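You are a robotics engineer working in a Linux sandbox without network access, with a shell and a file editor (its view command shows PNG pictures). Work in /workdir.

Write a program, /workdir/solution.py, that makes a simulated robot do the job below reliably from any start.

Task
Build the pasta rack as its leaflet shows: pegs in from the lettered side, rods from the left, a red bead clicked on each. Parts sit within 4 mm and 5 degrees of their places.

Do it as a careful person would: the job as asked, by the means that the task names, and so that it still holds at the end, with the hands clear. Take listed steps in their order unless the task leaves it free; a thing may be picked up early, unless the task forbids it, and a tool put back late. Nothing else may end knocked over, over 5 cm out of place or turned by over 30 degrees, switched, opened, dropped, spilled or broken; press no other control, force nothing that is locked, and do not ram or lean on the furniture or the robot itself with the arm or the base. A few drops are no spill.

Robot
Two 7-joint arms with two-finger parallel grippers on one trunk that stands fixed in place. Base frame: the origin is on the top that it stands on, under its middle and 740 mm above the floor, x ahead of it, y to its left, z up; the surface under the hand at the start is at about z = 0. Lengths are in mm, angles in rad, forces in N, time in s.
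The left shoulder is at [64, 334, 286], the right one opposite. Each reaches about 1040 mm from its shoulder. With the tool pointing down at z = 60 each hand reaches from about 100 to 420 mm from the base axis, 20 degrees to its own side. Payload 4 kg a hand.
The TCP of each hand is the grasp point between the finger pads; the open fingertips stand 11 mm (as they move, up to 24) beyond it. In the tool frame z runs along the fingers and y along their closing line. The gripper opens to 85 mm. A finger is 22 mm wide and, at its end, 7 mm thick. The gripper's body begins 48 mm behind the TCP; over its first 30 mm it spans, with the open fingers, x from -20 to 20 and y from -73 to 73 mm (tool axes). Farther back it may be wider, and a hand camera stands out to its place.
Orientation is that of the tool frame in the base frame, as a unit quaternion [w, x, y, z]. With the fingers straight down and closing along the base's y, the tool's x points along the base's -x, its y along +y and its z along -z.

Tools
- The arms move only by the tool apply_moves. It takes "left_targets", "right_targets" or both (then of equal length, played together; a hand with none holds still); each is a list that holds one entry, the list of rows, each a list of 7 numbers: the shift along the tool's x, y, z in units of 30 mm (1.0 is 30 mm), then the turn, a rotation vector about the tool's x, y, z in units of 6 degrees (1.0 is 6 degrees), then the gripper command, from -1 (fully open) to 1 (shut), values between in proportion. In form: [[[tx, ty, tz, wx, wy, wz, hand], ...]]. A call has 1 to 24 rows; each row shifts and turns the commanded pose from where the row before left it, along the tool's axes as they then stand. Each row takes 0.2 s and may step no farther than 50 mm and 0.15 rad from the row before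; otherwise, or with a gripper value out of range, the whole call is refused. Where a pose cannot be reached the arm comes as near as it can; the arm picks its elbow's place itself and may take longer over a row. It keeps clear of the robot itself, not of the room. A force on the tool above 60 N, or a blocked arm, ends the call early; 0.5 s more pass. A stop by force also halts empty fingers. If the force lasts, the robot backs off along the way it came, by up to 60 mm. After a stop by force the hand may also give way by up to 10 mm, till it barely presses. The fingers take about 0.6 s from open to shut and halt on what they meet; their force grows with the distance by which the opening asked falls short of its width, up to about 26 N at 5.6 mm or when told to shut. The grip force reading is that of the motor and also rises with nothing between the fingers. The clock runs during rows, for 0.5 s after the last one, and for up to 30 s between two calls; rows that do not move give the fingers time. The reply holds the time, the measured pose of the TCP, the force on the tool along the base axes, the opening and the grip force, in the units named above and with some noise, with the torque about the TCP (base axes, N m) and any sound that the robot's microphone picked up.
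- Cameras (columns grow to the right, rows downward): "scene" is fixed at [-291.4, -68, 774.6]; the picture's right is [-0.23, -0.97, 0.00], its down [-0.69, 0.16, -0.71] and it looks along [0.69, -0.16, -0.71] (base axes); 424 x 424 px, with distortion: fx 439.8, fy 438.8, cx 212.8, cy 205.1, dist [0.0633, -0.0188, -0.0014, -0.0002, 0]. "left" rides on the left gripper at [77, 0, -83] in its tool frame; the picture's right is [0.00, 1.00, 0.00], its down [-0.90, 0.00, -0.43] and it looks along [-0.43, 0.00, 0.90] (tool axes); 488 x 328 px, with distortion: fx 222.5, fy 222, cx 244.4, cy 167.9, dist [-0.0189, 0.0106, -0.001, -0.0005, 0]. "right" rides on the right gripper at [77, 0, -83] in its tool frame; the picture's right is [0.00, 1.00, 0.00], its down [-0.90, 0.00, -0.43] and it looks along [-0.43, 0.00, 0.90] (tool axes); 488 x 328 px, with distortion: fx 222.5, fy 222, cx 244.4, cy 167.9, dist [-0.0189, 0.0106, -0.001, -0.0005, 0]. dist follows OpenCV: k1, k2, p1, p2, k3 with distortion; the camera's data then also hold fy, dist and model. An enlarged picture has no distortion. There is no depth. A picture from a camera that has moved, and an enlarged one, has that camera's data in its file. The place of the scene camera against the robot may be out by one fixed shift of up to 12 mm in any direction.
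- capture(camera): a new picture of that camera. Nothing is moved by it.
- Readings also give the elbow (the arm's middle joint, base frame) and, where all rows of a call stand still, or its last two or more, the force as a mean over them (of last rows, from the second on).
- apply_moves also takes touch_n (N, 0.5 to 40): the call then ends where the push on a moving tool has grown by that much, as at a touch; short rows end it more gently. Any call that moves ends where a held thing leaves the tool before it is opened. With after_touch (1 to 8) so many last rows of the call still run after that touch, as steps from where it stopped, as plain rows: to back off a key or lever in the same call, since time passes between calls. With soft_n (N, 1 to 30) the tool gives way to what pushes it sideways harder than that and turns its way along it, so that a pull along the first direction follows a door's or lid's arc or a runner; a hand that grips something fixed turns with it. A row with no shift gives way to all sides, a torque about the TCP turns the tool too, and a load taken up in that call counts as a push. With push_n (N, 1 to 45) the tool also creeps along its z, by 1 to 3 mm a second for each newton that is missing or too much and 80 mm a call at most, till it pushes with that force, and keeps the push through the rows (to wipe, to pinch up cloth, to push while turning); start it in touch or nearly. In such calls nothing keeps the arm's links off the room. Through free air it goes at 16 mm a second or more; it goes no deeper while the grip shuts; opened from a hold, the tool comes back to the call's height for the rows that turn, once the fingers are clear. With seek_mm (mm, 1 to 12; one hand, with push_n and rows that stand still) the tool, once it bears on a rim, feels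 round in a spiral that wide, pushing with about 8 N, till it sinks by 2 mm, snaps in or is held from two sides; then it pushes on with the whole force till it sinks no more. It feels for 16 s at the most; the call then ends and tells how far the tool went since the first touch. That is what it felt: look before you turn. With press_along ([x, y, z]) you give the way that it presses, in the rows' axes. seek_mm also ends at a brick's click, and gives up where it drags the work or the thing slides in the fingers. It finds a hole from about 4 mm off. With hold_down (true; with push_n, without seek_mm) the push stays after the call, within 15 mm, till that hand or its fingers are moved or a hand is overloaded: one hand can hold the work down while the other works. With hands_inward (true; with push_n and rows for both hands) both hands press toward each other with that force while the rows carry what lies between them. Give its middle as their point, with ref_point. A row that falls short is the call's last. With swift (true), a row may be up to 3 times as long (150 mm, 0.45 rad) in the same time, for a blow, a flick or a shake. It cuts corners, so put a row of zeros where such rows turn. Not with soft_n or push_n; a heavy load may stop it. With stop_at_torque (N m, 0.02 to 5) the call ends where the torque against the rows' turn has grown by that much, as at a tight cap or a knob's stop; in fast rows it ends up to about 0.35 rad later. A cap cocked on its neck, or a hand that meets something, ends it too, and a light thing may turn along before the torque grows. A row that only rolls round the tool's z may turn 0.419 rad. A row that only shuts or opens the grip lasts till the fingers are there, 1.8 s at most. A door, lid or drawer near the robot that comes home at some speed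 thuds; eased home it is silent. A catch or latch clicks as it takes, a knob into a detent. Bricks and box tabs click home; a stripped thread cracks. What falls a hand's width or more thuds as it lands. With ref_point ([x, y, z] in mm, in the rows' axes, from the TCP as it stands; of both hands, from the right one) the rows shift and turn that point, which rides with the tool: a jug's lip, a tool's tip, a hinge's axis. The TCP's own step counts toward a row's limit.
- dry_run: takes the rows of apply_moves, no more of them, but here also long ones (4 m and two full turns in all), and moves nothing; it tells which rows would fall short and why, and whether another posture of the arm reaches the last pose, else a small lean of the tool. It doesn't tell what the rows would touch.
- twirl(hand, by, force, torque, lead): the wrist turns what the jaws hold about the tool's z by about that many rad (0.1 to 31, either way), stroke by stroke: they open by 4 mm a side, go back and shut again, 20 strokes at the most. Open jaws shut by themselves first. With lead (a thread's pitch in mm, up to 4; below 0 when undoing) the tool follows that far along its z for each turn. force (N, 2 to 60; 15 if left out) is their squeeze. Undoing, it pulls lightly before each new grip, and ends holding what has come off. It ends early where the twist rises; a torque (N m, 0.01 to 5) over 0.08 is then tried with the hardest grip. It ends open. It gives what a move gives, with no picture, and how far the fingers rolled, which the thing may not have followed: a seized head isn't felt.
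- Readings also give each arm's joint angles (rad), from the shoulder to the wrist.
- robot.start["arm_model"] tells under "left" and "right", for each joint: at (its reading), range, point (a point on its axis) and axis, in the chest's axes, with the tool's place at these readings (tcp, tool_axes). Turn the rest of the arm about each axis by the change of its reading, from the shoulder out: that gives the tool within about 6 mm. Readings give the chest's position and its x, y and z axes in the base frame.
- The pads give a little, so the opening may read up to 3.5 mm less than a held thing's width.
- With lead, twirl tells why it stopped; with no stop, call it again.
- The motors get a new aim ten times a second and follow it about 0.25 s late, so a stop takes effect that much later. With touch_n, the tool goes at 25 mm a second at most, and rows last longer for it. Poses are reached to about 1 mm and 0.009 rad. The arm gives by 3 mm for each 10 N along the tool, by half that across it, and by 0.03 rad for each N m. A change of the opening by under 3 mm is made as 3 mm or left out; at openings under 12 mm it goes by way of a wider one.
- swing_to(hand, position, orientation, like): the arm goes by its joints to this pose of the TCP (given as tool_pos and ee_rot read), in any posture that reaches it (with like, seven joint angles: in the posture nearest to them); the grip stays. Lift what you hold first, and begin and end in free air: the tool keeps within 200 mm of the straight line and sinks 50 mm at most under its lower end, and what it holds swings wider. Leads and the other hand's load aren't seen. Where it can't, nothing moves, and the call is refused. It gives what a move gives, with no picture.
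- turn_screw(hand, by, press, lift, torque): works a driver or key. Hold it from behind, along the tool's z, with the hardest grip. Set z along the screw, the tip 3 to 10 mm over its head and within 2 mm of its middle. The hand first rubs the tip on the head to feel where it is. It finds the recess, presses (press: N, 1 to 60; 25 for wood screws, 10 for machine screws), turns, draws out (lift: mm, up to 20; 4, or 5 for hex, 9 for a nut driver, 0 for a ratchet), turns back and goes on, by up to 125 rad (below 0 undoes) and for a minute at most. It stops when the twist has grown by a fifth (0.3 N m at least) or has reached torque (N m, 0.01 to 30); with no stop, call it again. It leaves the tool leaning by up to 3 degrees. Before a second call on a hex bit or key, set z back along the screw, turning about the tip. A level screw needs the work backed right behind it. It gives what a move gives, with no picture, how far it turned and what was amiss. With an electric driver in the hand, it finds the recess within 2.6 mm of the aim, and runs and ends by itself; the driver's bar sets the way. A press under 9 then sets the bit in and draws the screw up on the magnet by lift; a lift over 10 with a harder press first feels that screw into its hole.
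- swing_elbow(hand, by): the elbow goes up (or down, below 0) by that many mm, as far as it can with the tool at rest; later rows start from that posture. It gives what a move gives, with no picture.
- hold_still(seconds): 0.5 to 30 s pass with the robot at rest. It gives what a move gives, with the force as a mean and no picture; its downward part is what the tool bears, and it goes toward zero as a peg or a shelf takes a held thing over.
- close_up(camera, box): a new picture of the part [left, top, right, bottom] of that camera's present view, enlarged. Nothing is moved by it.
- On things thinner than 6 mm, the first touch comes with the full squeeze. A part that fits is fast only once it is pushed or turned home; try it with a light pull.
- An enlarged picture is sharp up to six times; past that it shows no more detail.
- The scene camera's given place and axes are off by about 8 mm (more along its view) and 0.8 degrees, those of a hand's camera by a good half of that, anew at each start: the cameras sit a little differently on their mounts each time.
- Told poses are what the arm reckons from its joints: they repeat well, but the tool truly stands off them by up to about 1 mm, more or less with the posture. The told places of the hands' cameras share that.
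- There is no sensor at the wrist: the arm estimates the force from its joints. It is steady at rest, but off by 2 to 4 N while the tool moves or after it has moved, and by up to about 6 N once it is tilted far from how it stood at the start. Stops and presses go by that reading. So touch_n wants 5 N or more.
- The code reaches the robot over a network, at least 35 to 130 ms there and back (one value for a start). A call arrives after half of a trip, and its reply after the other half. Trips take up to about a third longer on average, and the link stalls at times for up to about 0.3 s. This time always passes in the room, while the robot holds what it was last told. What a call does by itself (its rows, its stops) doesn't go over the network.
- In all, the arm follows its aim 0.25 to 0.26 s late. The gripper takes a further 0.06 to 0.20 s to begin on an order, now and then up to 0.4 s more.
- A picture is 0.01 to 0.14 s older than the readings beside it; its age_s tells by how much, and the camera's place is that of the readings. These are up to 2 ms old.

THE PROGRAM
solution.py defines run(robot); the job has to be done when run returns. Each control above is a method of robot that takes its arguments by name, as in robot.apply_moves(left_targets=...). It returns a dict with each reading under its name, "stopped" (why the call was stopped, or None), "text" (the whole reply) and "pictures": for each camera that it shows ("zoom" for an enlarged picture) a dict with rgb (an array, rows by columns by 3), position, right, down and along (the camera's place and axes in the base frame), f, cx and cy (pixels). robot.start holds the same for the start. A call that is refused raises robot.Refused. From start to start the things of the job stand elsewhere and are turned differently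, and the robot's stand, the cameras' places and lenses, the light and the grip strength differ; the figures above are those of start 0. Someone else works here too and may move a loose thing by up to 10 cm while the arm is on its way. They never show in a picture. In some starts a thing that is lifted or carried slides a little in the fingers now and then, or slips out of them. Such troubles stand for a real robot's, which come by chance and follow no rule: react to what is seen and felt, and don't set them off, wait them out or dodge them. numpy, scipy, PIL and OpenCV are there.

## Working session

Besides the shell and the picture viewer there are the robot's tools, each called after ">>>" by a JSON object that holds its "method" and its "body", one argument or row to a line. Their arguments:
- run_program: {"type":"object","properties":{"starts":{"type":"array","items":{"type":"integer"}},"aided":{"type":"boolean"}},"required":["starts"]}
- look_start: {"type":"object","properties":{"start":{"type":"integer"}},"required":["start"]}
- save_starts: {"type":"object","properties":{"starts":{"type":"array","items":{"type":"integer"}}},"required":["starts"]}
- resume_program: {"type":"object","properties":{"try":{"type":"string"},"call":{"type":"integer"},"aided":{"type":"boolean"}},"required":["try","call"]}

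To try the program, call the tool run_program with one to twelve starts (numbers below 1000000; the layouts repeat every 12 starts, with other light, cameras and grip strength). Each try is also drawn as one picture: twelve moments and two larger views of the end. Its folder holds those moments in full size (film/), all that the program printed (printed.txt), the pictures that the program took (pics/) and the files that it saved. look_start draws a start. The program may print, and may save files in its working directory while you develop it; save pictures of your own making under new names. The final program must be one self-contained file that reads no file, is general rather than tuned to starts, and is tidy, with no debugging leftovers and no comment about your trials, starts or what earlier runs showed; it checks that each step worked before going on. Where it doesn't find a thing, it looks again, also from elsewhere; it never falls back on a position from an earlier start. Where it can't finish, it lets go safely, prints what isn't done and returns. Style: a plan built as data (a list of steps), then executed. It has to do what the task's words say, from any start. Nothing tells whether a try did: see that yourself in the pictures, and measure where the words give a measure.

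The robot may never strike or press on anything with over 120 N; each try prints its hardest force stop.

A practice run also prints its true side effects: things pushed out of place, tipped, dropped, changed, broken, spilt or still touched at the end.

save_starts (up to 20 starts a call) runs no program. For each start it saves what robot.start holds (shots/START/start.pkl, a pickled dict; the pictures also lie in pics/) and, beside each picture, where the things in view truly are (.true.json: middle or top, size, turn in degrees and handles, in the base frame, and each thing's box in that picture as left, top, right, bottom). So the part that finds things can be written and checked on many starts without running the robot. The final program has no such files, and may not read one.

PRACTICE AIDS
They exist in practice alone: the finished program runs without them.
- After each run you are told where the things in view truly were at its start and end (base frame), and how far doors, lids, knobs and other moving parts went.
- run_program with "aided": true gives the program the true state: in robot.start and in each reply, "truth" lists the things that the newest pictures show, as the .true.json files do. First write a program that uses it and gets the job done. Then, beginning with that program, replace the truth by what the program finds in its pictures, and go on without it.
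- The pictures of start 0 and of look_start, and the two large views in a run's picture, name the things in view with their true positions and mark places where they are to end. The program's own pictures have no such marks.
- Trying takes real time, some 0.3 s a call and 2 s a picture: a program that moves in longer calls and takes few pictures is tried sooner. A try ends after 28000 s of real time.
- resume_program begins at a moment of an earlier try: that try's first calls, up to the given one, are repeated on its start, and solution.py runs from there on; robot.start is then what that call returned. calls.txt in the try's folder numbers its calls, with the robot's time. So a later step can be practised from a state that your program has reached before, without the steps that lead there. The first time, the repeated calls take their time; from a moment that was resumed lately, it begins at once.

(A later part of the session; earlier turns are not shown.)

```bash
cd /workdir; cat src/f_plan.py
```

```text
# ------------------------------------------------------------------ the plan

Step = namedtuple("Step", "name kind action seat way depth mates", defaults=(None, None, None, ()))
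ROD_FIRST, ROD_LEAD, BAR_Z = 122.0, 62.0, SOCKET_FLOOR + POST_LENGTH - BAR_SINK


def leaflet_steps():
    """The steps in the leaflet's order.

    Each gives a part's seat in the foot's frame, its way in (in its own frame), how far that goes,
    and the parts that it goes onto. A rod is threaded halfway, and fed home with a new grip.
    """
    sides, bars = (("left", -SOCKET_X), ("right", SOCKET_X)), ("left cross bar", "right cross bar")
    rod_z, face = BAR_Z + BAR_HOLE_Z, SOCKET_X + BAR_SIDE
    steps = [Step(side + " post", "post", "sink", shift(x, 0, SOCKET_FLOOR), -Z, SOCKET_TOP - SOCKET_FLOOR, ("foot",)) for side, x in sides]
    steps += [Step(side + " peg", "peg", "pin", facing((x, -SOCKET_SIDE, PEG_Z), Y, Z), Z, PEG_SHANK, ("foot", side + " post"))
              for side, x in sides]
    steps += [Step(side + " cross bar", "bar", "sink", shift(x, 0, BAR_Z), -Z, BAR_SINK, (side + " post",)) for side, x in sides]
    for n, y in enumerate(BAR_HOLES, 1):
        home = facing((-face, y, rod_z), X, Z)
        steps += [Step("rod %d" % n, "rod", "thread", home @ shift(z=ROD_FIRST - ROD_SHAFT), Z, ROD_FIRST, bars[:1]),
                  Step("rod %d" % n, "rod", "feed", home, Z, ROD_SHAFT - 2 * SOCKET_X, bars[1:])]
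    steps += [Step("bead %d" % n, "bead", "click", facing((ROD_SHAFT - face - BEAD_SINK, y, rod_z), X, Z), -Z, BEAD_SINK, ("rod %d" % n,))
              for n, y in enumerate(BAR_HOLES, 1)]
    return steps


FITTINGS = leaflet_steps()
PLAN = [Step("look at the table", None, "survey"), Step("foot", "foot", "stand"), *FITTINGS, Step("last look", None, "check")]


# ------------------------------------------------------------------ grasps

Grasp = namedtuple("Grasp", "G width opening tilt cost")
Grip = namedtuple("Grip", "closing width depth points")

GRIPS = {"foot": [Grip(X, 42, 16, [(x, 0, 39) for x in (-SOCKET_X, SOCKET_X)])],
         "post": [Grip(closing, width, 12, [(0, 0, z) for z in (100, 75, 130, 165, 45, 195)]) for closing, width in ((Y, 30), (X, 18))],
         "bar": [Grip(X, 28, 14, [(0, y, 30) for y in (0, -12, 12)]), Grip(Z, 43, 12, [(0, y, 21.5) for y in (-45, 45)])],
         "peg": [Grip(Y, 16, 6, [(0, 0, -14)])],
         "rod": [Grip(Y, 10, 9, [(0, 0, z) for z in (124, 165, 22, 240)])],
         "bead": [Grip(Y, 22, 9, [(0, 0, 12)]), Grip(Z, 21, 9, [(0, 0, 10.5)])]}
SYMMETRY = {"foot": 1, "post": 2, "bar": 2, "peg": 18, "rod": 18, "bead": 18}
RESTING = {"foot": pose(), "post": facing((0, 0, 9), X, Z), "bar": pose(), "bead": pose(),
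           "peg": facing((0, 0, 8), X, Z), "rod": facing((0, 0, 10), X, Z)}
TILTS = (0, 15, -15, 27, -27, 38, -38, 47, -47, 55, -55)
BEST_TILT = {"post": 45, "peg": 30, "bar": 15, "rod": 55, "bead": 0}
GAPE, HEAD_ROOM, ROD_DIP = 12.0, 1.5, 1.06
STANDOFF = {"post": 12.0, "peg": 8.0, "bar": 12.0, "rod": 9.0, "bead": 30.0}
LANDMARKS = {"post": [(0, 0, -30)], "bar": [(0, -105, BAR_HEIGHT), (0, 105, BAR_HEIGHT)], "bead": [(0, 0, -28)],
             "peg": [(0, 0, PEG_SHANK + 8), (0, 0, PEG_SHANK - 10), (0, -35, 8), (0, 35, 8)],
             "rod": [(0, -20, ROD_SHAFT + 8), (0, 0, ROD_SHAFT), (0, 20, ROD_SHAFT + 8)]}


def alike(kind, T):
    """The poses in which a part is just as it is in T."""
    return [T @ turn(Z, 360 * k / SYMMETRY[kind]) for k in range(SYMMETRY[kind])]


def can_roll(kind, T):
    return SYMMETRY[kind] > 2 and abs(T[2, 2]) < 0.5


def squared(kind, T):
    """T, or for a round part that lies on its side the like pose whose x points up."""
    return facing(T[:3, 3], T[:3, 2], Z) if can_roll(kind, T) else T


def leaning(point, down, toward, tilt, camera, depth, width):
    """The tool's pose with its fingers leaning from down to toward and pinching the point.

    Their lowest corner lies depth beyond the point; camera tells on which side that is.
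    """
    sine, cosine, sign = np.sin(np.radians(abs(tilt))), np.cos(np.radians(tilt)), np.sign(tilt) or 1
    z, x = cosine * down + sign * sine * toward, cosine * toward - sign * sine * down
    behind = depth * sine / cosine
    ahead = min(depth * cosine / max(sine, 1e-6), 22 / cosine - behind)
    corner = np.array(point, float) + depth * down - sign * (ahead - behind) / 2 * toward
    return facing(corner + sign * 11 * x - tip_reach(width) * z, z, camera * x)


def grasps(kind, T, roll=0):
    """The ways to take a part that rests at T, with the tool's pose in the part's squared frame, rolled about its z."""
    T, middle, found = squared(kind, T), Thing(kind, pose()).middle, []
    up = np.round(T[2, :3])
    for closing, width, depth, points in GRIPS[kind]:
        if closing @ up != 0:
            continue
        balls, boxes = hand_balls(width + GAPE), placed_boxes(SHAPES[kind], pose())
        lowest = 2 + (width / 2 + GAPE / 2 + 5) * np.sin(np.radians(abs(roll)))
        for point, tilt, camera in itertools.product(points, TILTS, (1, -1)):
            G = leaning(point, -up, np.cross(up, closing), tilt, camera, min(depth, carry(T, point)[2] - lowest), width)
            if point[2] < 0:
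                G = moved(G, -max(carry(G, balls[:, :3])[balls[:, 3] < 4, 2].max() + 3.8 + HEAD_ROOM, 0) * Z)
            if min(box_gaps(box, carry(G, balls[:, :3]), balls[:, 3]).min() for box in boxes) > 1:
                cost = np.linalg.norm((point - middle) * (1 - up ** 2)) / 100 + abs(roll) / 8
                found.append(Grasp(turn(Z, roll) @ G, width, width + GAPE, abs(tilt), cost))
    return found


def shy(kind, T, grasp):
    """A grasp that needs less room beside the part: it opens less, and takes a flat-sided part by its upper half."""
    rise = 0 if SHAPES[kind].rounds else 7
    return grasp._replace(G=moved(grasp.G, rise * np.round(T[2, :3])), opening=grasp.width + GAPE * 2 / 3, cost=grasp.cost + 1.5)


def manner(hand, grasp):
    """What tells one way to hold a part from another, however that is spun."""
    return hand, grasp.width, *np.round(grasp.G[2] * (10, 10, 10, 0.1))


def tippings(kind, T):
    """Grasps that lean so that a part can be set down a quarter turn on, each with a pose in which it then rests."""
    up, (middle, half), found = np.round(squared(kind, T)[2, :3]), SHAPES[kind].boxes[0], []
    for (closing, width, depth, _), side, camera in itertools.product(GRIPS[kind], (1, -1), (1, -1)):
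        if closing @ up == 0:
            down = side * np.cross(up, closing)
            z, rest = unit(down - up), inv(facing((0, 0, 0), -down, closing))
            beyond = min(depth, (half[closing == 0].min() - 1.5) * np.sqrt(2) - 11)
            G = facing(middle + (beyond - tip_reach(width)) * z, z, camera * np.cross(closing, z))
            found += [(Grasp(G, width, width + GAPE, 45, 0), rest)] * np.allclose(rest, squared(kind, rest))
    return found


def lift(thing):
    """The way up from the table for a thing; it slants outward where the trunk overhangs that."""
    balls = filling_balls((thing, thing.T))
    overhung = ball_gaps(balls[:, :3] * (1, 1, 0), balls[:, 3], TRUNK[:6] * (1, 1, 0, 1)).min() < 8
    return 70 * Z + 25 * overhung * unit(thing.middle * (1, 1, 0))


def tool_path(step, seat, G):
    """The tool's poses from before the entry to the seat, and back off the seated part."""
    before = seat @ pose(-step.way * (step.depth + STANDOFF[step.kind] + 20))
    return [before @ G, seat @ G, seat @ G @ shift(z=-45)]


class Planner:
    """Chooses hands, grasps and places for the rig, and shuns the manners in which the present step has failed."""

    def __init__(self, rig):
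        self.rig, self.failed = rig, []

    def in_sight(self, hand, kind, grasp):
        """Whether the hand's camera sees what it must while it fits a part held like that."""
        load = (Thing(kind, pose()), inv(grasp.G)) if kind == "post" else None
        shows = self.rig.would_see(hand, carry(inv(grasp.G), LANDMARKS[kind]), grasp.width, load)
        return shows.any() if kind == "bar" else shows.all()

    def bar_shown(self, hand, foot, tools, width):
        """For each of the tool's poses, what share of the right cross bar's outer face the hand's camera sees."""
        face = carry(foot, [(SOCKET_X + BAR_SIDE, y, BAR_Z + z) for y in range(-100, 101, 25) for z in (0, BAR_HEIGHT)])
        return self.rig.would_see(hand, np.vstack([carry(inv(T), face) for T in tools]), width).reshape(len(tools), -1).mean(1)

    def fittings(self, step, target, rest, things):
        """Likely ways to fit a part that rests like that: (cost, hand, grasp, seat), best first."""
        found, seats = [], alike(step.kind, target)
        for hand in HANDS:
            if step.kind == "bead" and not self.pressing(other(hand), target @ shift(z=BEAD_SINK - ROD_SHAFT - ROD_HEAD), things):
                continue
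            spaces = {}
            for grasp in grasps(step.kind, rest):
                if not self.in_sight(hand, step.kind, grasp):
                    continue
                paths = np.array([tool_path(step, seat, grasp.G) for seat in seats])
                stretch = self.rig.arms[hand].stretch(paths).max(1)
                good = np.nonzero((stretch < 1) & (paths[:, 0, 2, 2] < 0.3))[0]
                if len(good):
                    if grasp.width not in spaces:
                        spaces[grasp.width] = self.rig.space(hand, grasp.width + GAPE / 2, things=things)
                    room = spaces[grasp.width].tool_clearance(paths[good].reshape(-1, 4, 4)).reshape(-1, 3).min(1)
                    cost = stretch[good] + np.maximum(8 - room, 0) / 8 + abs(grasp.tilt - BEST_TILT[step.kind]) / 25
                    cost += grasp.cost / 2 + (1 + paths[good, 0, 2, 2]) / 2 + self.failed.count(manner(hand, grasp))
                    if step.kind == "bead":
                        shown = self.bar_shown(hand, target @ inv(step.seat), paths[good, 0], grasp.width)
                        cost, room = cost + 3 * np.maximum(0.5 - shown, 0), room * (shown > 0.2)
                    found += [(c, hand, grasp, seats[k]) for c, k, r in zip(cost, good, room) if r > 0.5]
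        return sorted(found, key=lambda entry: entry[0])

    def fit_way(self, step, hand, grasp, seat, things, rack, partner=NO_BALLS, since=None):
        load = (Thing(step.kind, seat), inv(grasp.G))
        path = tool_path(step, seat, grasp.G)
        way = self.rig.way(hand, path[:2], self.rig.space(hand, grasp.width, load, things, rack, partner), since=since)
        bare = self.rig.space(hand, grasp.width + GAPE / 2, things=things, partner=partner)
        return way and self.rig.way(hand, path[1:], bare, way.trail[-1:]) and way

    def pick_way(self, hand, thing, T, grasp, things):
        """The way down to a thing that lies at T and up again with it."""
        at = T @ grasp.G
        space = self.rig.space(hand, grasp.opening, things=[t for t in things if t is not thing], partner=self.rig.fixed(hand))
        if self.rig.arms[hand].stretch(at) < 1 and space.tool_clearance([at])[0] > 0:
            for back in (-at[:3, 2] * 55 + 25 * Z, 70 * Z):
                way = self.rig.way(hand, [moved(at, back), at, moved(at, lift(Thing(thing.kind, T)))], space)
                if way:
                    return way
        return None

    def lies(self, thing):
        square = squared(thing.kind, thing.T)
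        return [T for T in alike(thing.kind, square) if T[2, :3] @ square[2, :3] > 0.999]

    def direct(self, step, target, thing, things, rack, tries=4):
        """The best way to take the thing from where it lies straight to its seat: (cost, pick, its pose, grasp), or None."""
        things, found, picks = [t for t in things if t is not thing], [], {}
        options = [(cost + self.rig.arms[hand].stretch(T @ grasp.G), hand, grasp, seat, k, T)
                   for cost, hand, grasp, seat in self.fittings(step, target, thing.T, things)
                   for k, T in enumerate(self.lies(thing))]
        failed = set()
        for cost, hand, grasp, seat, k, T in sorted(options, key=lambda option: option[0]):
            if (hand, id(grasp), id(seat)) in failed:
                continue
            if (hand, id(grasp), k) not in picks:
                picks[hand, id(grasp), k] = self.pick_way(hand, thing, T, grasp, things)
            pick = picks[hand, id(grasp), k]
            way = pick and self.fit_way(step, hand, grasp, seat, things, rack, self.rig.fixed(hand), pick.trail[-1])
            if way:
                spun = inv(target) @ seat
                found.append((cost + (pick.cost + way.cost) / 2, pick, T @ inv(spun), grasp._replace(G=spun @ grasp.G)))
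            elif pick:
                failed.add((hand, id(grasp), id(seat)))
            if len(found) == tries:
                break
        return min(found, key=lambda entry: entry[0], default=None)

    def feeding(self, rod, target, things):
        """The way to grip a half threaded rod near its tip and feed it home, with the grasp; or None."""
        rig, ways = self.rig, []
        things = [t for t in things if t is not rod]
        for hand, tilt, roll in itertools.product(HANDS, (42, 35, 27), (0, 12, -12)):
            grasp = Grasp(turn(Z, roll) @ leaning((0, 0, ROD_SHAFT - ROD_LEAD), -X, Z, tilt, 1, 9, 10), 10, 10 + GAPE, tilt, 0)
            at, home = rod.T @ grasp.G, target @ grasp.G
            space = rig.space(hand, grasp.opening, things=things, partner=rig.fixed(hand))
            way = rig.way(hand, [moved(at, 55 * Z), at, home, moved(home, 55 * Z)], space)
            ways += [(way.cost + abs(roll) / 12 + (42 - tilt) / 15, way, grasp)] if way else []
        return min(ways, key=lambda entry: entry[0])[1:] if ways else None

    def pressing(self, hand, end, things, avoid=NO_BALLS):
        """The way for shut fingertips to press on a part's end, along the z of its pose; or None."""
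        rig = self.rig
        things = [t for t in things if t.kind != "rod" or np.linalg.norm(carry(t.T, -ROD_HEAD * Z) - end[:3, 3]) > 20]
        space = rig.space(hand, 0, things=things, partner=np.vstack([rig.fixed(hand), avoid]))
        leans = [(lean, roll) for lean in (0, 25, -25, 40, -40, 55, -55) for roll in range(0, 360, 20)]
        poses = np.array([end @ turn(Z, roll) @ shift(z=-3.8) @ turn(Y, lean) @ shift(7.5 * np.sign(lean), 0, 3.5 - tip_reach(0))
                          for lean, roll in leans])
        stretch = np.maximum(*(rig.arms[hand].stretch(pose(-way * end[:3, 2]) @ poses) for way in (0, 40)))
        costs, ways = stretch + np.abs(leans)[:, 0] / 80 + (1 + poses[:, 2, 2]) / 2, []
        for k in np.argsort(costs):
            back = moved(poses[k], -35 * end[:3, 2])
            if stretch[k] < 1 and rig.would_see(hand, carry(inv(back) @ end, [(0, 0, 0), (0, 0, 15)]), 0).all():
                way = rig.way(hand, [back, moved(poses[k], -3 * end[:3, 2])], space)
                ways += [way._replace(poses=[back, poses[k]], cost=way.cost + 2 * costs[k])] if way else []
            if len(ways) == 4:
                break
        return min(ways, key=lambda way: way.cost, default=None)

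    def dragging(self, rack, T):
        """The way to grip a post low down and slide the rack till its foot stands at T: (way, post, grasp), or None."""
        rig, change, found = self.rig, T @ inv(rack[0].T), []
        others = [thing for thing in rig.things if thing not in rack]
        then = others + [Thing(part.kind, change @ part.T) for part in rack]
        for post, hand in itertools.product((part for part in rack if part.kind == "post"), HANDS):
            for grasp, spin in itertools.product(grasps("post", pose()), alike("post", pose())):
                grasp = grasp._replace(G=spin @ grasp.G)
                at, to = post.T @ grasp.G, change @ post.T @ grasp.G
                if grasp.G[2, 3] > 120 or rig.arms[hand].stretch(np.array([at, to])).max() > 1:
                    continue
                changes = np.array([glide(at, to, share) @ inv(at) for share in np.linspace(0, 1, 8)])
                gaps = np.min([self.gaps(part, changes @ part.T, others) for part in rack if part.kind in ("foot", "bar")], 0)
                if gaps.min() < min(gaps[0] - 3, 5):
                    continue
                way = first = rig.way(hand, [at @ shift(z=-55), at], rig.space(hand, grasp.opening))
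                for poses, things in (([at, to], others), ([to, to @ shift(z=-55)], then)):
                    way = way and rig.way(hand, poses, rig.space(hand, grasp.opening, things=things), way.trail[-1:])
                found += [(first.cost + way.cost + grasp.G[2, 3] / 100 - grasp.width / 12, first, post, grasp)] if way else []
        return min(found, key=lambda entry: entry[0])[1:] if found else None

    def picks(self, thing, things, count=6, choices=None):
        """For each hand, some of the plainest ways to pick a thing up: (cost, way, pose, grasp)."""
        found, rolls = [], (0, 12, -12) if can_roll(thing.kind, thing.T) else (0,)
        if not choices:
            choices = [grasp for roll in rolls for grasp in grasps(thing.kind, thing.T, roll)]
            choices += [grasp._replace(G=shift(y=y) @ grasp.G, cost=abs(y) / 15) for grasp in choices
                        if thing.kind == "bar" and grasp.cost < 0.1 for y in (-45, 45, -70, 70)]
            choices += [shy(thing.kind, thing.T, grasp) for grasp in choices if grasp.tilt < 30 and thing.kind != "foot"]
        for hand in HANDS:
            options = [(self.rig.arms[hand].stretch(T @ grasp.G) + grasp.tilt / 40 + grasp.cost, T, grasp)
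                       for grasp in choices for T in self.lies(thing)[::3]]
            ways = ((cost, self.pick_way(hand, thing, T, grasp, things), T, grasp)
                    for cost, T, grasp in sorted(options, key=lambda option: option[0]))
            found += itertools.islice(((cost + way.cost / 2, way, T, grasp) for cost, way, T, grasp in ways if way), count)
        return sorted(found, key=lambda entry: entry[0])

    def gaps(self, thing, poses, things):
        """How far the thing, at each pose, would be from the things, the robot's stands and the table's edges."""
        balls = filling_balls((thing, pose()))
        centres, radii = balls[:, :3] @ poses[:, :3, :3].transpose(0, 2, 1) + poses[:, None, :3, 3], balls[:, 3]
        gaps = [box_gaps(box, centres, radii) for box in boxes_of(t for t in things if t is not thing)]
        gaps += [np.linalg.norm(centres[..., :2] - ball[:2], axis=-1) - ball[3] - radii - 15
                 for ball in (*TRUNK[:6], *(arm.column[0] for arm in self.rig.arms.values()))]
        gaps += [offset - centres @ normal - radii - 25 for normal, offset in self.rig.walls + self.rig.edges]
        return np.min(gaps, axis=0).min(1)

    def put_way(self, hand, thing, T, grasp, things):
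        """The way to set a thing down at T, or just above that if the fingertips would touch the table first."""
        at, others, balls = T @ grasp.G, [t for t in things if t is not thing], hand_balls(grasp.opening)
        at, partner = moved(at, np.clip((balls[:, 3] - carry(at, balls[:, :3])[:, 2]).max(), 0, 4) * Z), self.rig.fixed(hand)
        way = self.rig.way(hand, [moved(at, 70 * Z), at], self.rig.space(hand, grasp.opening, things=others, partner=partner))
        laden = self.rig.space(hand, grasp.width, (thing, inv(grasp.G)), others, partner=partner)
        return way if way and laden.clearance(way.trail[:1])[0] > 0 else None

    def spots(self, thing, T, keep_clear):
        """Free places on the table for a thing that rests as it does at T, and a cost for each."""
        if thing.kind == "rod":
            T = turn(unit(np.cross(Z, T[:3, 2])), ROD_DIP + np.degrees(np.arcsin(T[2, 2]))) @ T
        rest = moved(T, -np.r_[Thing(thing.kind, T).middle[:2], Thing(thing.kind, T).bottom])
        poses = np.array([on_table(x, y, yaw) @ rest for x in range(60, 760, 45) for y in range(-720, 721, 45)
                          for yaw in range(0, 360, 30)])
        gaps = self.gaps(thing, poses, self.rig.things + keep_clear)
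        return poses[gaps > 25], np.maximum(70 - gaps[gaps > 25], 0) / 45

    def detour(self, thing, keep_clear, finals=None, suits=lambda T: True, picks=None, rest=None):
        """A way to set the thing down where it suits: (pick, its pose, grasp, new pose), or None.

        finals lists the (hand, grasp) by which it should be easy to take from there; rest tells how it is to lie, if not as now.
        """
        options = []
        for cost, pick, T, grasp in picks or self.picks(thing, self.rig.things):
            poses, costs = self.spots(thing, T if rest is None else rest, keep_clear)
            stretch = self.rig.arms[pick.hand].stretch(poses @ grasp.G)
            onward = np.min([self.rig.arms[hand].stretch(poses @ final.G) for hand, final in finals], 0) if finals else 0 * stretch
            costs = cost + costs + 2 * stretch + 2 * onward + np.linalg.norm(poses[:, :3, 3] - T[:3, 3], axis=1) / 500
            costs += 0.3 * (1 - (poses[:, :3, :3] * T[:3, :3]).sum((1, 2)) / 3) + self.rig.random.random(len(poses)) * 0.3
            good = np.nonzero((stretch < 1) & (onward < 1))[0]
            options += [(costs[k], pick, T, grasp, poses[k]) for k in good[np.argsort(costs[good])[:25]]]
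        for cost, pick, T, grasp, spot in sorted(options, key=lambda option: option[0])[:80]:
            if self.put_way(pick.hand, thing, spot, grasp, self.rig.things) and suits(spot):
                return pick, T, grasp, spot
        return None

    def staging(self, step, target, thing, things, rack, keep_clear, picks=None, rest=None):
        """A detour after which the thing can go straight to its seat, among the things that will be there then."""
        others = [t for t in things if t is not thing]
        fittings = self.fittings(step, target, thing.T if rest is None else rest, others)
        finals = list({id(grasp): (hand, grasp) for _, hand, grasp, _ in fittings}.values())
        return finals and self.detour(thing, keep_clear, finals, lambda T: self.direct(step, target, Thing(thing.kind, T), others, rack, 1),
                                      picks, rest)


# ------------------------------------------------------------------ choosing where to build

def site(foot, margin=0):
    """The room on the table that the foot and the work on its pegs need."""
    shape = Shape().bulk((0, 0, 30), (300 + 2 * margin, 130 + 2 * margin, 60))
    for x in (-SOCKET_X, SOCKET_X):
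        shape.bulk((x, -95, 30), (50 + 2 * margin, 70 + 2 * margin, 60))
    return Thing("site", foot, shape)


def rack_before(step, foot):
    """The rack as it should stand on a foot at that pose when a step begins."""
    earlier = itertools.takewhile(lambda s: s is not step, FITTINGS)
    return {"foot": Thing("foot", foot), **{s.name: Thing(s.kind, foot @ s.seat) for s in earlier}}


class Rehearsal:
    """Plays the job through in thought, to find a place for the foot at which all steps can be done."""

    def __init__(self, planner, foot):
        self.planner, self.rig, self.foot = planner, planner.rig, foot
        self.fixed = [thing for thing in self.rig.things if thing.kind in ("leaflet", "rest")]
        self.parts = [thing for thing in self.rig.things if thing is not foot and thing not in self.fixed]

    def stage(self, step, T, parts):
        """The things on the table and the rack's parts when a step begins, with those of the loose parts that are still left."""
        rack = rack_before(step, T)
        later = {s.kind for s in FITTINGS if s.name not in rack}
        return self.fixed + list(rack.values()) + [part for part in parts if part.kind in later], list(rack.values())

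    def uncovered(self, T):
        return [part for part in self.parts if overlap(part, site(T)) < -10]

    def feasible(self, step, T):
        """Whether the step can be done at all with the foot at T."""
        target, (things, rack) = T @ step.seat, self.stage(step, T, [])
        if step.action == "feed":
            return bool(self.planner.feeding(rack[-1], target, things))
        return any(self.planner.fit_way(step, hand, grasp, seat, things, rack)
                   for _, hand, grasp, seat in self.planner.fittings(step, target, RESTING[step.kind], things)[:60])

    def effort(self, T):
        """A cost for doing the job with the foot at T, which counts the parts that must be moved or regripped."""
        total, spare = 0, self.uncovered(T)
        for kind in STANDOFF:
            steps = [step for step in FITTINGS if step.kind == kind and step.action != "feed"]
            for step, part in itertools.zip_longest(steps, [part for part in spare if part.kind == kind]):
                found = part and self.planner.direct(step, T @ step.seat, part, *self.stage(step, T, spare), 1)
                total += min(found[0], 7) if found else 10
        return total

    def ways_to_move(self, T, picks):
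        things, rack = self.stage(FITTINGS[0], T, self.uncovered(T))
        return [(cost + put.cost / 2, pick, lie, grasp) for cost, pick, lie, grasp in picks
                for put in [self.planner.put_way(pick.hand, rack[0], T, grasp, things)] if put]

    def clearing(self, T):
        """The next part that is in the way of a rack at T, or would be shut in by it, with a detour for it; or None."""
        spare = self.uncovered(T)
        for part in self.parts:
            step = [step for step in FITTINGS if step.kind == part.kind and step.action != "feed"][-1]
            things, rack = self.stage(step, T, spare)
            looming = self.fixed + rack + [Thing(t.kind, moved(t.T, 25 * Z)) for t in rack if t.kind == "bar"]
            if part not in spare or not self.planner.picks(part, looming, 1):
                detour = self.planner.staging(step, T @ step.seat, part, things, rack, [site(T, 50)]) or self.planner.detour(part, [site(T, 80)])
                if detour:
                    return part, detour
        return None

    def places(self):
        """Free places for the foot, first those across the robot's front that cover few parts and turn their left to the rods."""
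        poses = np.array([on_table(x, y, yaw) for x in range(180, 520, 30) for y in range(-330, 331, 30) for yaw in range(0, 360, 10)
                          if abs(np.cos(np.radians(yaw))) < 0.8])
        stays = self.fixed + [part for part in self.parts if part.kind == "rod"]
        poses = poses[self.planner.gaps(site(pose()), poses, stays) > 20]
        rods = np.mean([part.middle for part in self.parts if part.kind == "rod"], 0)
        costs = 6 * poses[:, 0, 0] ** 2 + ((poses[:, :2, 3] - (340, 0)) ** 2 / (120 ** 2, 220 ** 2)).sum(1)
        costs += np.linalg.norm(poses[:, :3, 3] - 300 * poses[:, :3, 0] - rods, axis=1) / 300
        for part in self.parts:
            points = (np.linalg.inv(poses)[:, None] @ np.insert(carry(part.T, corners(part.shape)), 3, 1, 1)[..., None])[..., :2, 0]
            costs += 0.5 * ((points.min(1) < (160, 75)) & (points.max(1) > (-160, -110))).all(1)
        while np.isfinite(costs.min()):
            T = poses[costs.argmin()]
            costs[costs.argmin()] = np.inf
            costs += 1.5 * np.exp(-((poses[:, :2, 3] - T[:2, 3]) ** 2).sum(1) / 50 ** 2 - ((poses[:, :2, 0] - T[:2, 0]) ** 2).sum(1) / 0.25 ** 2)
            yield T

    def best_place(self):
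        """Where the foot should stand; the steps must stay feasible if it creeps a little from there."""
        picks, found, hardest = self.planner.picks(self.foot, self.fixed, 12), [], list(FITTINGS[::-1])
        for count, T in enumerate(itertools.chain([self.foot.T], itertools.islice(self.places(), 400))):
            if len(found) >= 5 or found and count > 80:
                break
            if count and not self.ways_to_move(T, picks):
                continue
            for creep in ((0, 0, 0), (8, 8, 1.5), (-8, -8, -1.5)):
                failed = next((k for k, step in enumerate(hardest) if not self.feasible(step, T @ on_table(*creep))), None)
                if failed is not None:
                    hardest.insert(0, hardest.pop(failed))
                    break
            if failed is None or any(creep):
                found.append((self.effort(T) + (T[1, 3] / 130) ** 2 + 6 * (count > 0) + 20 * (failed is not None), T))
            note("site", (count, untwist(T)[[0, 1, 5]].round(), hardest[0].name if failed is not None else "", creep, found[-1][0] if found and found[-1][1] is T else None, len(self.parts) - len(self.uncovered(T))))
        return min(found, key=lambda entry: entry[0])[1] if found else None
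```

```bash
cd /workdir; cat src/h_work.py src/k_build.py
```

```text
# ------------------------------------------------------------------ handling the parts

ON_TABLE = (4, 4, 0, 0, 0, 3)
IN_HAND, SLID, SWUNG = (1.2, 0.5, 1.2, 0.5, 0.5, 0.5), (12, 0.5, 12, 0.5, 1, 0.5), (2, 0.5, 2, 0.5, 10, 0.5)
CREPT, GUIDED = (10, 0.5, 10, 0.5, 4, 0.5), (1, 0.5, 12, 0.5, 0.5, 0)
SWINGS = [side * angle for angle in (3, 7, 12, 20, 30, 42, 55, 70, 90) for side in (-1, 1)]
RING = [(0, 0)] + [tuple(radius * circle(1)[k, :2]) for radius, every in ((7, 4), (15, 2)) for k in range(0, 20, every)]
Search = namedtuple("Search", "leeway shifts")
ACROSS = Search((15, 15, 0, 0, 0, 5), [(x, y, 0, 0, 0, 0) for x, y in RING])
ASKEW = Search((0, 0, 15, 6, 0, 0), [(0, 0, z, yaw, 0, 0) for yaw in (0, -4, 4, -8, 8) for z in (0, -7, 7, -15, 15)])


class Worker:
    """Takes, measures, sets down and fits parts."""

    def __init__(self, rig):
        self.rig, self.planner = rig, Planner(rig)
        self.pinch, self.grasped, self.taken, self.in_hand, self.alarms = {}, {}, {}, None, []

    def screens(self, view, thing):
        """What may stand between a camera and a thing."""
        held = {entry[0]: (hand, entry[1]) for hand, entry in self.rig.load.items() if entry}
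        screens = []
        for t in self.rig.things:
            T = self.rig.sighted(held[t][0]) @ held[t][1] if t in held else t.T
            if t is not thing and np.linalg.norm(T[:3, 3] - thing.T[:3, 3]) < 450 and t.kind in SHAPES:
                screens.append((t.shape, lambda T=T: view.of(T), 1.5 if t in held else -0.3))
        return screens

    def measure(self, view, thing, leeway=ON_TABLE, seat=None, pivot=np.zeros(3), search=ACROSS):
        """Refines where a thing is from a picture, and tells whether it was seen there; None if too little of it could show.

        A thing on the table slides about; one with a seat sways about a point of that.
        """
        anchor, pivot = (thing.T, pose(thing.middle)) if seat is None else (seat, seat @ pose(pivot))
        start, screens = untwist(inv(pivot) @ thing.T @ inv(anchor) @ pivot), self.screens(view, thing)

        def sights(loose):
            return [Sight(view, thing.shape, lambda: view.of(loose.T), screens)]

        guesses = [(0, Loose(anchor, leeway, pivot, start))]
        shown = len(sights(guesses[0][1])[0].outline()[0])
        if shown < 20:
            note("hidden", (thing.kind, shown))
            return None
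        if shown > 60 or thing.kind in ("peg", "bead") or search is ASKEW:
            guesses += [(0.08, Loose(anchor, np.maximum(leeway, search.leeway), pivot, start + by)) for by in search.shifts]
        loose, result = best_fit(sights, guesses, 0.8)
        note("measure", thing.kind, sights(loose)[0], loose, result)
        seen = result.good and (result.support > 0.78 or thing.kind != "bead" or seat is not None)
        if seen:
            thing.T = loose.T
        return bool(seen)

    def measure_held(self, hand, close_view=None, guided=False):
        """Refines how the hand holds its load, and tells whether that has kept still.

        It may have slid or swung between the pads; if a hole guides it, it can only have slid lengthwise.
        """
        rig, pinch, H = self.rig, self.pinch[hand], self.grasped[hand]
        thing = rig.load[hand][0]
        thing.T = rig.sighted(hand) @ rig.load[hand][1]
        views = [close_view] if close_view else []

        def sights(loose):
            return [Sight(view, thing.shape, lambda view=view: view.of_held(loose.T), self.screens(view, thing)) for view in views]

        if views:
            loose, result = best_fit(sights, [(0, Loose(H, IN_HAND, pinch))])
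        if not views or result.weakest < 0.7 or loose.strain > 1:
            views.append(rig.look(hand, carry(thing.T, corners(thing.shape))))
            guesses = [(0, Loose(H, IN_HAND, pinch))]
            if sum(len(sight.outline()[0]) for sight in sights(guesses[0][1])) < 15:
                return True
            if guided:
                guesses += [(0.07, Loose(H, GUIDED, pose(pinch[:3, 3], H[:3, :3]), (0, 0, z, 0, 0, 0))) for z in (0, -6, 6, -12, 12)]
            else:
                guesses += [(0.07, Loose(H, SLID, pinch, (x, 0, z, 0, 0, 0))) for x, z in RING]
                guesses += [(0.07, Loose(H, SWUNG, pinch, (0, 0, 0, 0, angle, 0))) for angle in SWINGS]
            loose, result = best_fit(sights, guesses, 0.94)
            if not thing.shape.rounds and (np.abs(loose.d) > IN_HAND)[::2].any():
                loose.leeway = np.maximum(loose.leeway, CREPT)
                result = fit(sights(loose), [loose], (1.5, 1, 0.7))
        note("held", thing.kind, sights(loose)[-1], loose, result)
        if not result.good:
            raise Trouble("the %s can't be made out in the fingers" % thing.kind)
        rig.load[hand] = thing, loose.T
        if loose.leeway.max() > 9:
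            self.grasped[hand] = loose.T
        return loose.leeway.max() < 9 and loose.strain < 2

    def mind_ground(self, hand, place, radius=130):
        """Looks for anything unknown on the table round a place, and marks it as an obstacle."""
        rig, view = self.rig, self.rig.look(hand)
        points = np.array([(*(place[:2] + step), 8) for step in itertools.product(np.arange(-radius, radius, 4), repeat=2)])
        points = points[np.all([points @ normal < offset - 25 for normal, offset in rig.edges], 0)]
        seen, held = carry(inv(view.camera), points), {entry[0]: rig.sighted(h) @ entry[1] for h, entry in rig.load.items() if entry}
        boxes = [box for t in rig.things for box in placed_boxes(t.shape, held.get(t, t.T), 25 if t.kind == "leaflet" else 9)]
        uv = view.pixels(seen)
        odd = view.inside(uv, 5) & (sample(off_colour(view.rgb), uv)[:, 0] > 0.7) & (sample(view.rgb, uv) @ (1.0, 0, -1.0) > 22)
        eye = view.camera[:3, 3]
        odd = points[odd & ~view.hides(seen, 4) & ~behind_boxes(eye, eye + (points - eye) * eye[2] / (eye[2] - 8), boxes)]
        for alarm in self.alarms:
            odd = odd[~behind_boxes(alarm.T[:3, 3] + 1e5 * Z, odd, boxes_of([alarm]))]
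        note("ground", (len(odd), odd.mean(0).round() if len(odd) else ""))
        if len(odd) > 12:
            self.alarm(odd)

    def alarm(self, points):
        """Marks the table under the points as taken by something unknown."""
        shape = Shape()
        for cell in np.unique(np.round(points[:, :2] / 30) * 30, axis=0):
            shape.bulk((*cell, 22), (40, 40, 44))
        self.alarms.append(Thing("unknown", pose(), shape))
        self.rig.things.append(self.alarms[-1])
        raise Trouble("something unknown lies in the hand's way")

    def close(self, hand, thing, grasp):
        """Shuts the fingers on a thing, which centres it between them."""
        held = inv(self.rig.sighted(hand)) @ thing.T
        pinch = shift(z=tip_reach(grasp.width) - 9)
        off = untwist(inv(pinch) @ held @ grasp.G @ pinch)
        held = pinch @ twist(off * (1, 0, 1, 0, 1, 0)) @ inv(pinch) @ inv(grasp.G)
        opening = self.rig.grip(hand, 0)
        note("grip", self.rig, hand)
        if abs(opening - grasp.width) > 4:
            raise Trouble("the fingers did not get hold of the %s" % thing.kind)
        self.rig.load[hand], self.pinch[hand], self.grasped[hand] = (thing, held), pinch, held

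    def seize(self, thing, way, grasp):
        """Goes to a thing, measures it once more and grips it; gives the tool's pose there."""
        rig, hand = self.rig, way.hand
        rig.grip(hand, grasp.opening)
        rig.travel(way)
        rig.call("hold_still", seconds=0.5)
        view = rig.look(hand, carry(thing.T, corners(thing.shape)))
        if not self.measure(view, thing):
            raise Trouble("the %s is not where it was" % thing.kind)
        self.mind_ground(hand, (thing.T @ grasp.G)[:3, 3])
        at = rig.trimmed(hand, thing.T @ grasp.G)
        back = unit(way.poses[0][:3, 3] - way.poses[1][:3, 3])
        rig.slide(hand, moved(at, 45 * back), step=20)
        if rig.slide(hand, at, step=5, touch_n=12):
            rig.slide(hand, moved(at, 60 * back))
            raise Trouble("the fingers met something on their way to the %s" % thing.kind)
        self.close(hand, thing, grasp)
        return at

    def take(self, thing, way, T, grasp):
        rig, hand = self.rig, way.hand
        thing.T, self.taken[hand], self.in_hand = T, (0, way, T, grasp), thing
        at = self.seize(thing, way, grasp)
        rig.slide(hand, moved(at, 12 * Z), step=6)
        rig.slide(hand, moved(at, lift(thing)), step=15)
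        note("lifted", rig, hand)
        self.measure_held(hand)

    def release(self, hand, opening, back):
        rig = self.rig
        thing, H = rig.load[hand]
        thing.T = rig.sighted(hand) @ H
        rig.grip(hand, opening)
        rig.load[hand] = None
        rig.slide(hand, moved(rig.aim[hand], back), step=12)

    def put(self, hand, spot, grasp):
        """Sets the hand's load down; if that has slid so far that the fingers would touch first, as it was taken."""
        rig = self.rig
        thing, H = rig.load[hand]
        way = (self.planner.put_way(hand, thing, spot, grasp._replace(G=inv(H)), rig.things)
               or self.planner.put_way(hand, thing, spot, grasp, rig.things))
        if not way:
            raise Trouble("no way to set the %s down" % thing.kind)
        rig.travel(way)
        self.mind_ground(hand, Thing(thing.kind, spot).middle, 180)
        if not rig.slide(hand, moved(way.poses[1], 8 * Z), step=5, touch_n=10):
            rig.slide(hand, moved(way.poses[1], -0.5 * Z), step=2, touch_n=8)
        note("put %.1f" % (rig.tool(hand) - way.poses[1])[2, 3], rig, hand)
        if (rig.tool(hand) - way.poses[1])[2, 3] > 4.5:
            rig.slide(hand, way.poses[0], step=15)
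            if self.measure_held(hand):
                self.alarm(filling_balls((thing, spot)))
            raise Trouble("the %s has shifted in the fingers" % thing.kind)
        self.release(hand, grasp.opening, 70 * Z)
        thing.T = spot
        if not self.measure(rig.look(hand, carry(thing.T, corners(thing.shape))), thing):
            raise Trouble("the %s has not stayed where it was put" % thing.kind)
        self.in_hand = None

    def move(self, thing, detour):
        pick, T, grasp, spot = detour
        note("move", (thing.kind, pick.hand, grasp.tilt, thing.middle.round(), Thing(thing.kind, spot).middle.round()))
        self.take(thing, pick, T, grasp)
        self.put(pick.hand, spot, grasp)

    def drag(self, rack, T, way, post, grasp):
        """Slides the rack by one of its posts till its foot stands at T."""
        rig, hand, change = self.rig, way.hand, T @ inv(rack[0].T)
        at = self.seize(post, way, grasp)
        rig.slide(hand, change @ at, step=5, touch_n=25)
        note("dragged", rig, hand)
        for part in rack:
            part.T = rig.aim[hand] @ inv(at) @ part.T
        self.release(hand, grasp.opening, -55 * rig.aim[hand][:3, 2])

    def withdraw(self, hand):
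        """Takes a hand a little way out from among the things, by the clearest of a few straight moves."""
        rig, now = self.rig, self.rig.tool(hand)
        space = rig.space(hand, load=rig.load[hand], partner=rig.body(other(hand)))
        ways = [moved(now, 60 * unit(up * Z - back * now[:3, 2])) for up, back in ((1, 0), (1, 1), (0, 1))]
        room = [space.tool_clearance([glide(now, T, share) for share in (0.15, 0.3, 0.6, 1)]).clip(None, 20).sum() for T in ways]
        if space.tool_clearance([now])[0] < 20:
            rig.slide(hand, ways[np.argmax(room)], step=5, touch_n=15)


# ------------------------------------------------------------------ carrying out the plan

ATTEMPTS = 8


class Builder:
    """Carries out the steps; each action raises Trouble unless it has seen that it worked."""

    def __init__(self, robot):
        self.rig = Rig(robot)
        self.surveyor, self.worker = Surveyor(self.rig), Worker(self.rig)
        self.fitter, self.planner = Fitter(self.worker), self.worker.planner
        self.rack, self.done, self.place = self.fitter.rack, [], None

    def loose(self, *kinds):
        return [thing for thing in self.rig.things if thing.kind in kinds and thing not in self.rack.values()]

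    def to_do(self):
        return [step for step in PLAN if not any(step is past for past in self.done)]

    def keep_clear(self):
        return [] if self.place is None else [site(self.place, 60)]

    # the actions

    def survey(self, step):
        self.surveyor.survey()

    def stand(self, step):
        """Clears a place at which the arms can do all steps, and stands the foot there."""
        if not self.loose("foot") or any(self.surveyor.missing(kinds) for kinds in STOCK):
            raise Trouble("not all parts are to be found")
        foot = self.loose("foot")[0]
        rehearsal = Rehearsal(self.planner, foot)
        if self.place is None:
            self.place = rehearsal.best_place()
        if self.place is None:
            raise Trouble("there is no place at which the rack can be built")
        for part, detour in itertools.islice(iter(lambda: rehearsal.clearing(self.place), None), 15):
            self.worker.move(part, detour)
        far, angle = apart(foot.T, self.place)
        if far > 10 or angle > 2:
            ways = rehearsal.ways_to_move(self.place, self.planner.picks(foot, self.rig.things, 12))
            if not ways or len(rehearsal.uncovered(self.place)) < len(rehearsal.parts):
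                self.place = None
                raise Trouble("the foot can't be brought to its place")
            self.worker.move(foot, (*min(ways, key=lambda way: way[0])[1:], self.place))
            self.surveyor.calibrate(foot, [], 2)
        self.rack["foot"] = foot

    def stand_anew(self):
        self.done = [past for past in self.done if past.name != "foot"]
        self.rack.clear()
        raise Trouble("the foot has left its place")

    def workable(self, T):
        """Whether, with the foot at T, all steps that are left have a way and the rack shuts no loose part in."""
        rehearsal, change = Rehearsal(self.planner, self.rack["foot"]), T @ inv(self.rack["foot"].T)
        things = rehearsal.fixed + [Thing(part.kind, change @ part.T) for part in self.rack.values()]
        return (all(self.planner.picks(part, things, 1) or not self.planner.picks(part, rehearsal.fixed, 1) for part in self.loose(*STANDOFF))
                and all(rehearsal.feasible(step, T) for step in self.to_do()[::-1] if step.seat is not None))

    def keep_workable(self, step):
        """Where the rack has been pushed so that the rest of the job can't be done, brings it back to where it can."""
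        foot, rack = self.rack["foot"], list(self.rack.values())
        if np.less(apart(foot.T, self.place), (10, 2)).all() and Rehearsal(self.planner, foot).feasible(step, foot.T):
            return
        for _ in range(3):
            note("off place", np.round(apart(foot.T, self.place), 1))
            if self.workable(foot.T):
                self.place = foot.T
                return
            if len(rack) == 1:
                self.stand_anew()
            places = (moved(self.place, far * way) for far in (0, 30, 60) for way in (circle(1)[::3] if far else [X]))
            found = next(((T, *way) for T in places for way in [self.planner.dragging(rack, T)] if way and self.workable(T)), None)
            note("drag to", found and untwist(found[0]))
            if not found:
                return
            self.worker.drag(rack, *found)
            self.check()

    def make_sure(self, part):
        """Looks again which way round a part lies; where its neighbours hide that, after moving it into the open."""
        self.surveyor.study(part)
        detour = not part.sure and self.planner.detour(part, self.keep_clear() + [Thing(part.kind, part.T)])
        if detour:
            self.worker.move(part, detour)
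            self.surveyor.study(part)
        part.sure = True

    def hemming(self, part):
        """The loose neighbours that keep the fingers from a part, alone or together."""
        neighbours, freeing = sorted((t for t in self.loose(*STANDOFF) if t is not part), key=lambda t: -overlap(t, part))[:4], []
        for group in (set(group) for count in range(4) for group in itertools.combinations(neighbours, count)):
            if not any(smaller <= group for smaller in freeing) and self.planner.picks(part, [t for t in self.rig.things if t not in group], 1):
                freeing.append(group)
        return list(dict.fromkeys(t for group in freeing for t in neighbours if t in group))

    def detours(self, step, parts):
        """Moves that may bring a part within reach of its seat: shifting it, tipping it over, or shifting what hems it in."""
        rig, planner, rack = self.rig, self.planner, list(self.rack.values())
        for part in parts:
            yield part, planner.staging(step, self.fitter.seat(step), part, rig.things, rack, self.keep_clear())
        for part in parts:
            for grasp, rest in tippings(part.kind, part.T) if part.kind in ("bar", "bead") else ():
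                picks = planner.picks(part, rig.things, choices=[grasp])
                yield part, picks and planner.staging(step, self.fitter.seat(step), part, rig.things, rack, self.keep_clear(), picks, rest)
        for part in parts:
            for neighbour in self.hemming(part):
                yield neighbour, planner.detour(neighbour, self.keep_clear() + [Thing(t.kind, t.T) for t in (part, neighbour)])
        for part in parts:
            yield part, planner.detour(part, self.keep_clear() + [Thing(part.kind, part.T)])

    def fetch(self, step):
        """Takes a part so that it can go straight to its seat; where none lies handy, first shifts one, or its neighbour."""
        for _ in range(4):
            parts, target, rack = self.loose(step.kind), self.fitter.seat(step), list(self.rack.values())
            if not parts:
                raise Trouble("no %s is to be found" % step.kind)
            for part in parts:
                if not part.sure:
                    self.make_sure(part)
            found = [(*way, part) for part in parts for way in [self.planner.direct(step, target, part, self.rig.things, rack)] if way]
            if found:
                _, pick, T, grasp, part = min(found, key=lambda entry: entry[0])
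                note("fetch " + step.name, (pick.hand, grasp.tilt, grasp.G[:3, 3].round(), part.middle.round()))
                self.worker.take(part, pick, T, grasp)
                return pick.hand, grasp
            part, detour = next((entry for entry in self.detours(step, parts) if entry[1]), (None, None))
            if not detour:
                break
            self.worker.move(part, detour)
        self.rig.things = [thing for thing in self.rig.things if thing not in parts]
        raise Trouble("no %s can be brought to its seat" % step.kind)

    def fit_part(self, step, insert):
        """Brings a part before its seat, has it inserted, lets go of it and looks whether it stays."""
        rig = self.rig
        self.keep_workable(step)
        if step.action == "feed":
            way, grasp = self.fitter.regrip(step)
        else:
            hand, grasp = self.fetch(step)
            way = self.fitter.approach(step, hand, grasp)
        rig.busy = {way.hand}
        self.planner.failed.append(manner(way.hand, grasp))
        insert(step, way.hand, way.trail)
        self.planner.failed.clear()
        rig.busy, self.rack[step.name], self.worker.in_hand = set(), rig.load[way.hand][0], None
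        self.done.append(step)
        if step.kind == "rod":
            self.worker.release(way.hand, grasp.opening, 55 * Z)
        else:
            self.worker.release(way.hand, grasp.width + GAPE / 2, -45 * rig.aim[way.hand][:3, 2])
        self.inspect([step])

    def sink(self, step):
        self.fit_part(step, self.fitter.sink)

    def thread(self, step):
        self.fit_part(step, self.fitter.thread)

    feed = thread

    def pin(self, step):
        self.fit_part(step, self.fitter.pin)

    def click(self, step):
        self.inspect([past for past in self.done if past.name in step.mates and past.action == "feed"])
        self.fit_part(step, self.fitter.click)

    def gone(self, step):
        """Whether a fitted part has left its seat: no view shows it there, and two should have."""
        misses = 0
        for view in self.surveyor.views_of(self.rack[step.name]):
            seen = self.fitter.see_part(step, view)
            if seen:
                return False
            misses += seen is not None
        return misses > 1

    def inspect(self, steps):
        """Looks for the parts of these steps, unless they bear others.

        One that is gone counts as lost, and its steps as not done; a rod that has crept back is to be fed again.
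        """
        amiss = []
        for step in steps[::-1]:
            if any(step.name in past.mates for past in self.done):
                continue
            if self.gone(step):
                self.rig.things.remove(self.rack.pop(step.name))
                self.done = [past for past in self.done if past.name != step.name]
            elif step.action == "feed" and self.fitter.lacks(step) > CREEP:
                self.done = [past for past in self.done if past is not step]
            else:
                continue
            amiss.append(step.name)
        if amiss:
            raise Trouble("not in its seat: " + ", ".join(amiss))

    def check(self, step=None):
        """Looks the whole rack over, as far as it is built; a bare foot that was moved is to be stood up anew."""
        foot = self.rack["foot"]
        if not any(self.fitter.see_foot(view) for view in self.surveyor.views_of(foot)):
            self.surveyor.find_rack(foot, list(self.rack.values()))
            if len(self.rack) == 1:
                self.stand_anew()
        self.inspect(list({past.name: past for past in self.done if past.seat is not None}.values()))

    # mending

    def unload(self, hand, step):
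        """Frees a hand of its load: a half threaded rod stays in its bar, anything else goes back on the table."""
        rig, (part, H) = self.rig, self.rig.load[hand]
        part.T = rig.sighted(hand) @ H
        if rig.opening(hand) < 3:
            rig.load[hand] = None
            return
        if step.seat is not None and part.kind == step.kind:
            self.fitter.back_out(step, hand)
        if part in self.rack.values():
            self.worker.release(hand, rig.opening(hand) + GAPE, 55 * Z)
        else:
            detour = self.planner.detour(part, [] if part.kind == "foot" else self.keep_clear(), picks=[self.worker.taken[hand]])
            if not detour:
                raise Trouble("there is no place for the %s" % part.kind)
            part.sure = part.kind not in TELLS
            self.worker.put(hand, detour[3], detour[2])

    def let_go(self, step):
        rig = self.rig
        rig.busy = set()
        for hand in HANDS:
            if rig.load[hand]:
                self.unload(hand, step)
            elif 3 < rig.opening(hand) < 70 and rig.asked[hand] == 0:
                rig.grip(hand, rig.opening(hand) + GAPE)
            self.worker.withdraw(hand)

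    def recover(self, step):
        """After a trouble: frees the hands, and finds out anew where the parts are."""
        rig = self.rig
        self.let_go(step)
        if self.done:
            lost = [thing for thing in rig.things if thing is self.worker.in_hand or thing.kind == "unknown"]
            rig.things, self.worker.in_hand = [thing for thing in rig.things if thing not in lost], None
            if lost or any(self.surveyor.missing(kinds) for kinds in STOCK):
                near = [*self.loose("foot"), *self.rack.values(), *lost]
                self.surveyor.recount(near[-1].middle if near else 340 * X, self.loose("foot", *STANDOFF))
        if "foot" in self.rack:
            self.check()

    def build(self):
        """Goes through the plan, mending what goes wrong, till all is done or a step has failed too often."""
        failures, shaken = Counter(), False
        while self.to_do() and max(failures.values(), default=0) < ATTEMPTS:
            step = self.to_do()[0]
            try:
                if shaken:
                    self.recover(last)
                shaken, last = False, step
                step = self.to_do()[0]
                note("STEP %s %s" % (step.name, step.action), self.rig.reading["clock"])
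                getattr(self, step.action)(step)
                if step.seat is None:
                    self.done.append(step)
            except (Trouble, self.rig.robot.Refused) as trouble:
                print("%s: %s" % (step.name, trouble)); note("TROUBLE", str(trouble))
                failures[step.name] += 1
                shaken = True

    def finish(self):
        """Lets go of everything, takes the hands clear and tells what is left undone."""
        left = self.to_do()
        tasks = [lambda: self.let_go(left[0] if left else PLAN[-1])] + [lambda hand=hand: self.rig.park(hand) for hand in HANDS if self.done]
        for task in itertools.islice(tasks, 9):
            try:
                task()
            except (Trouble, self.rig.robot.Refused) as trouble:
                print("clearing the hands: %s" % trouble)
                tasks.append(task)
        print("Not done: " + ", ".join(dict.fromkeys(step.name for step in left)) if left else "The rack is built.")


def run(robot):
    builder = Builder(robot)
    builder.build()
    builder.finish()
```

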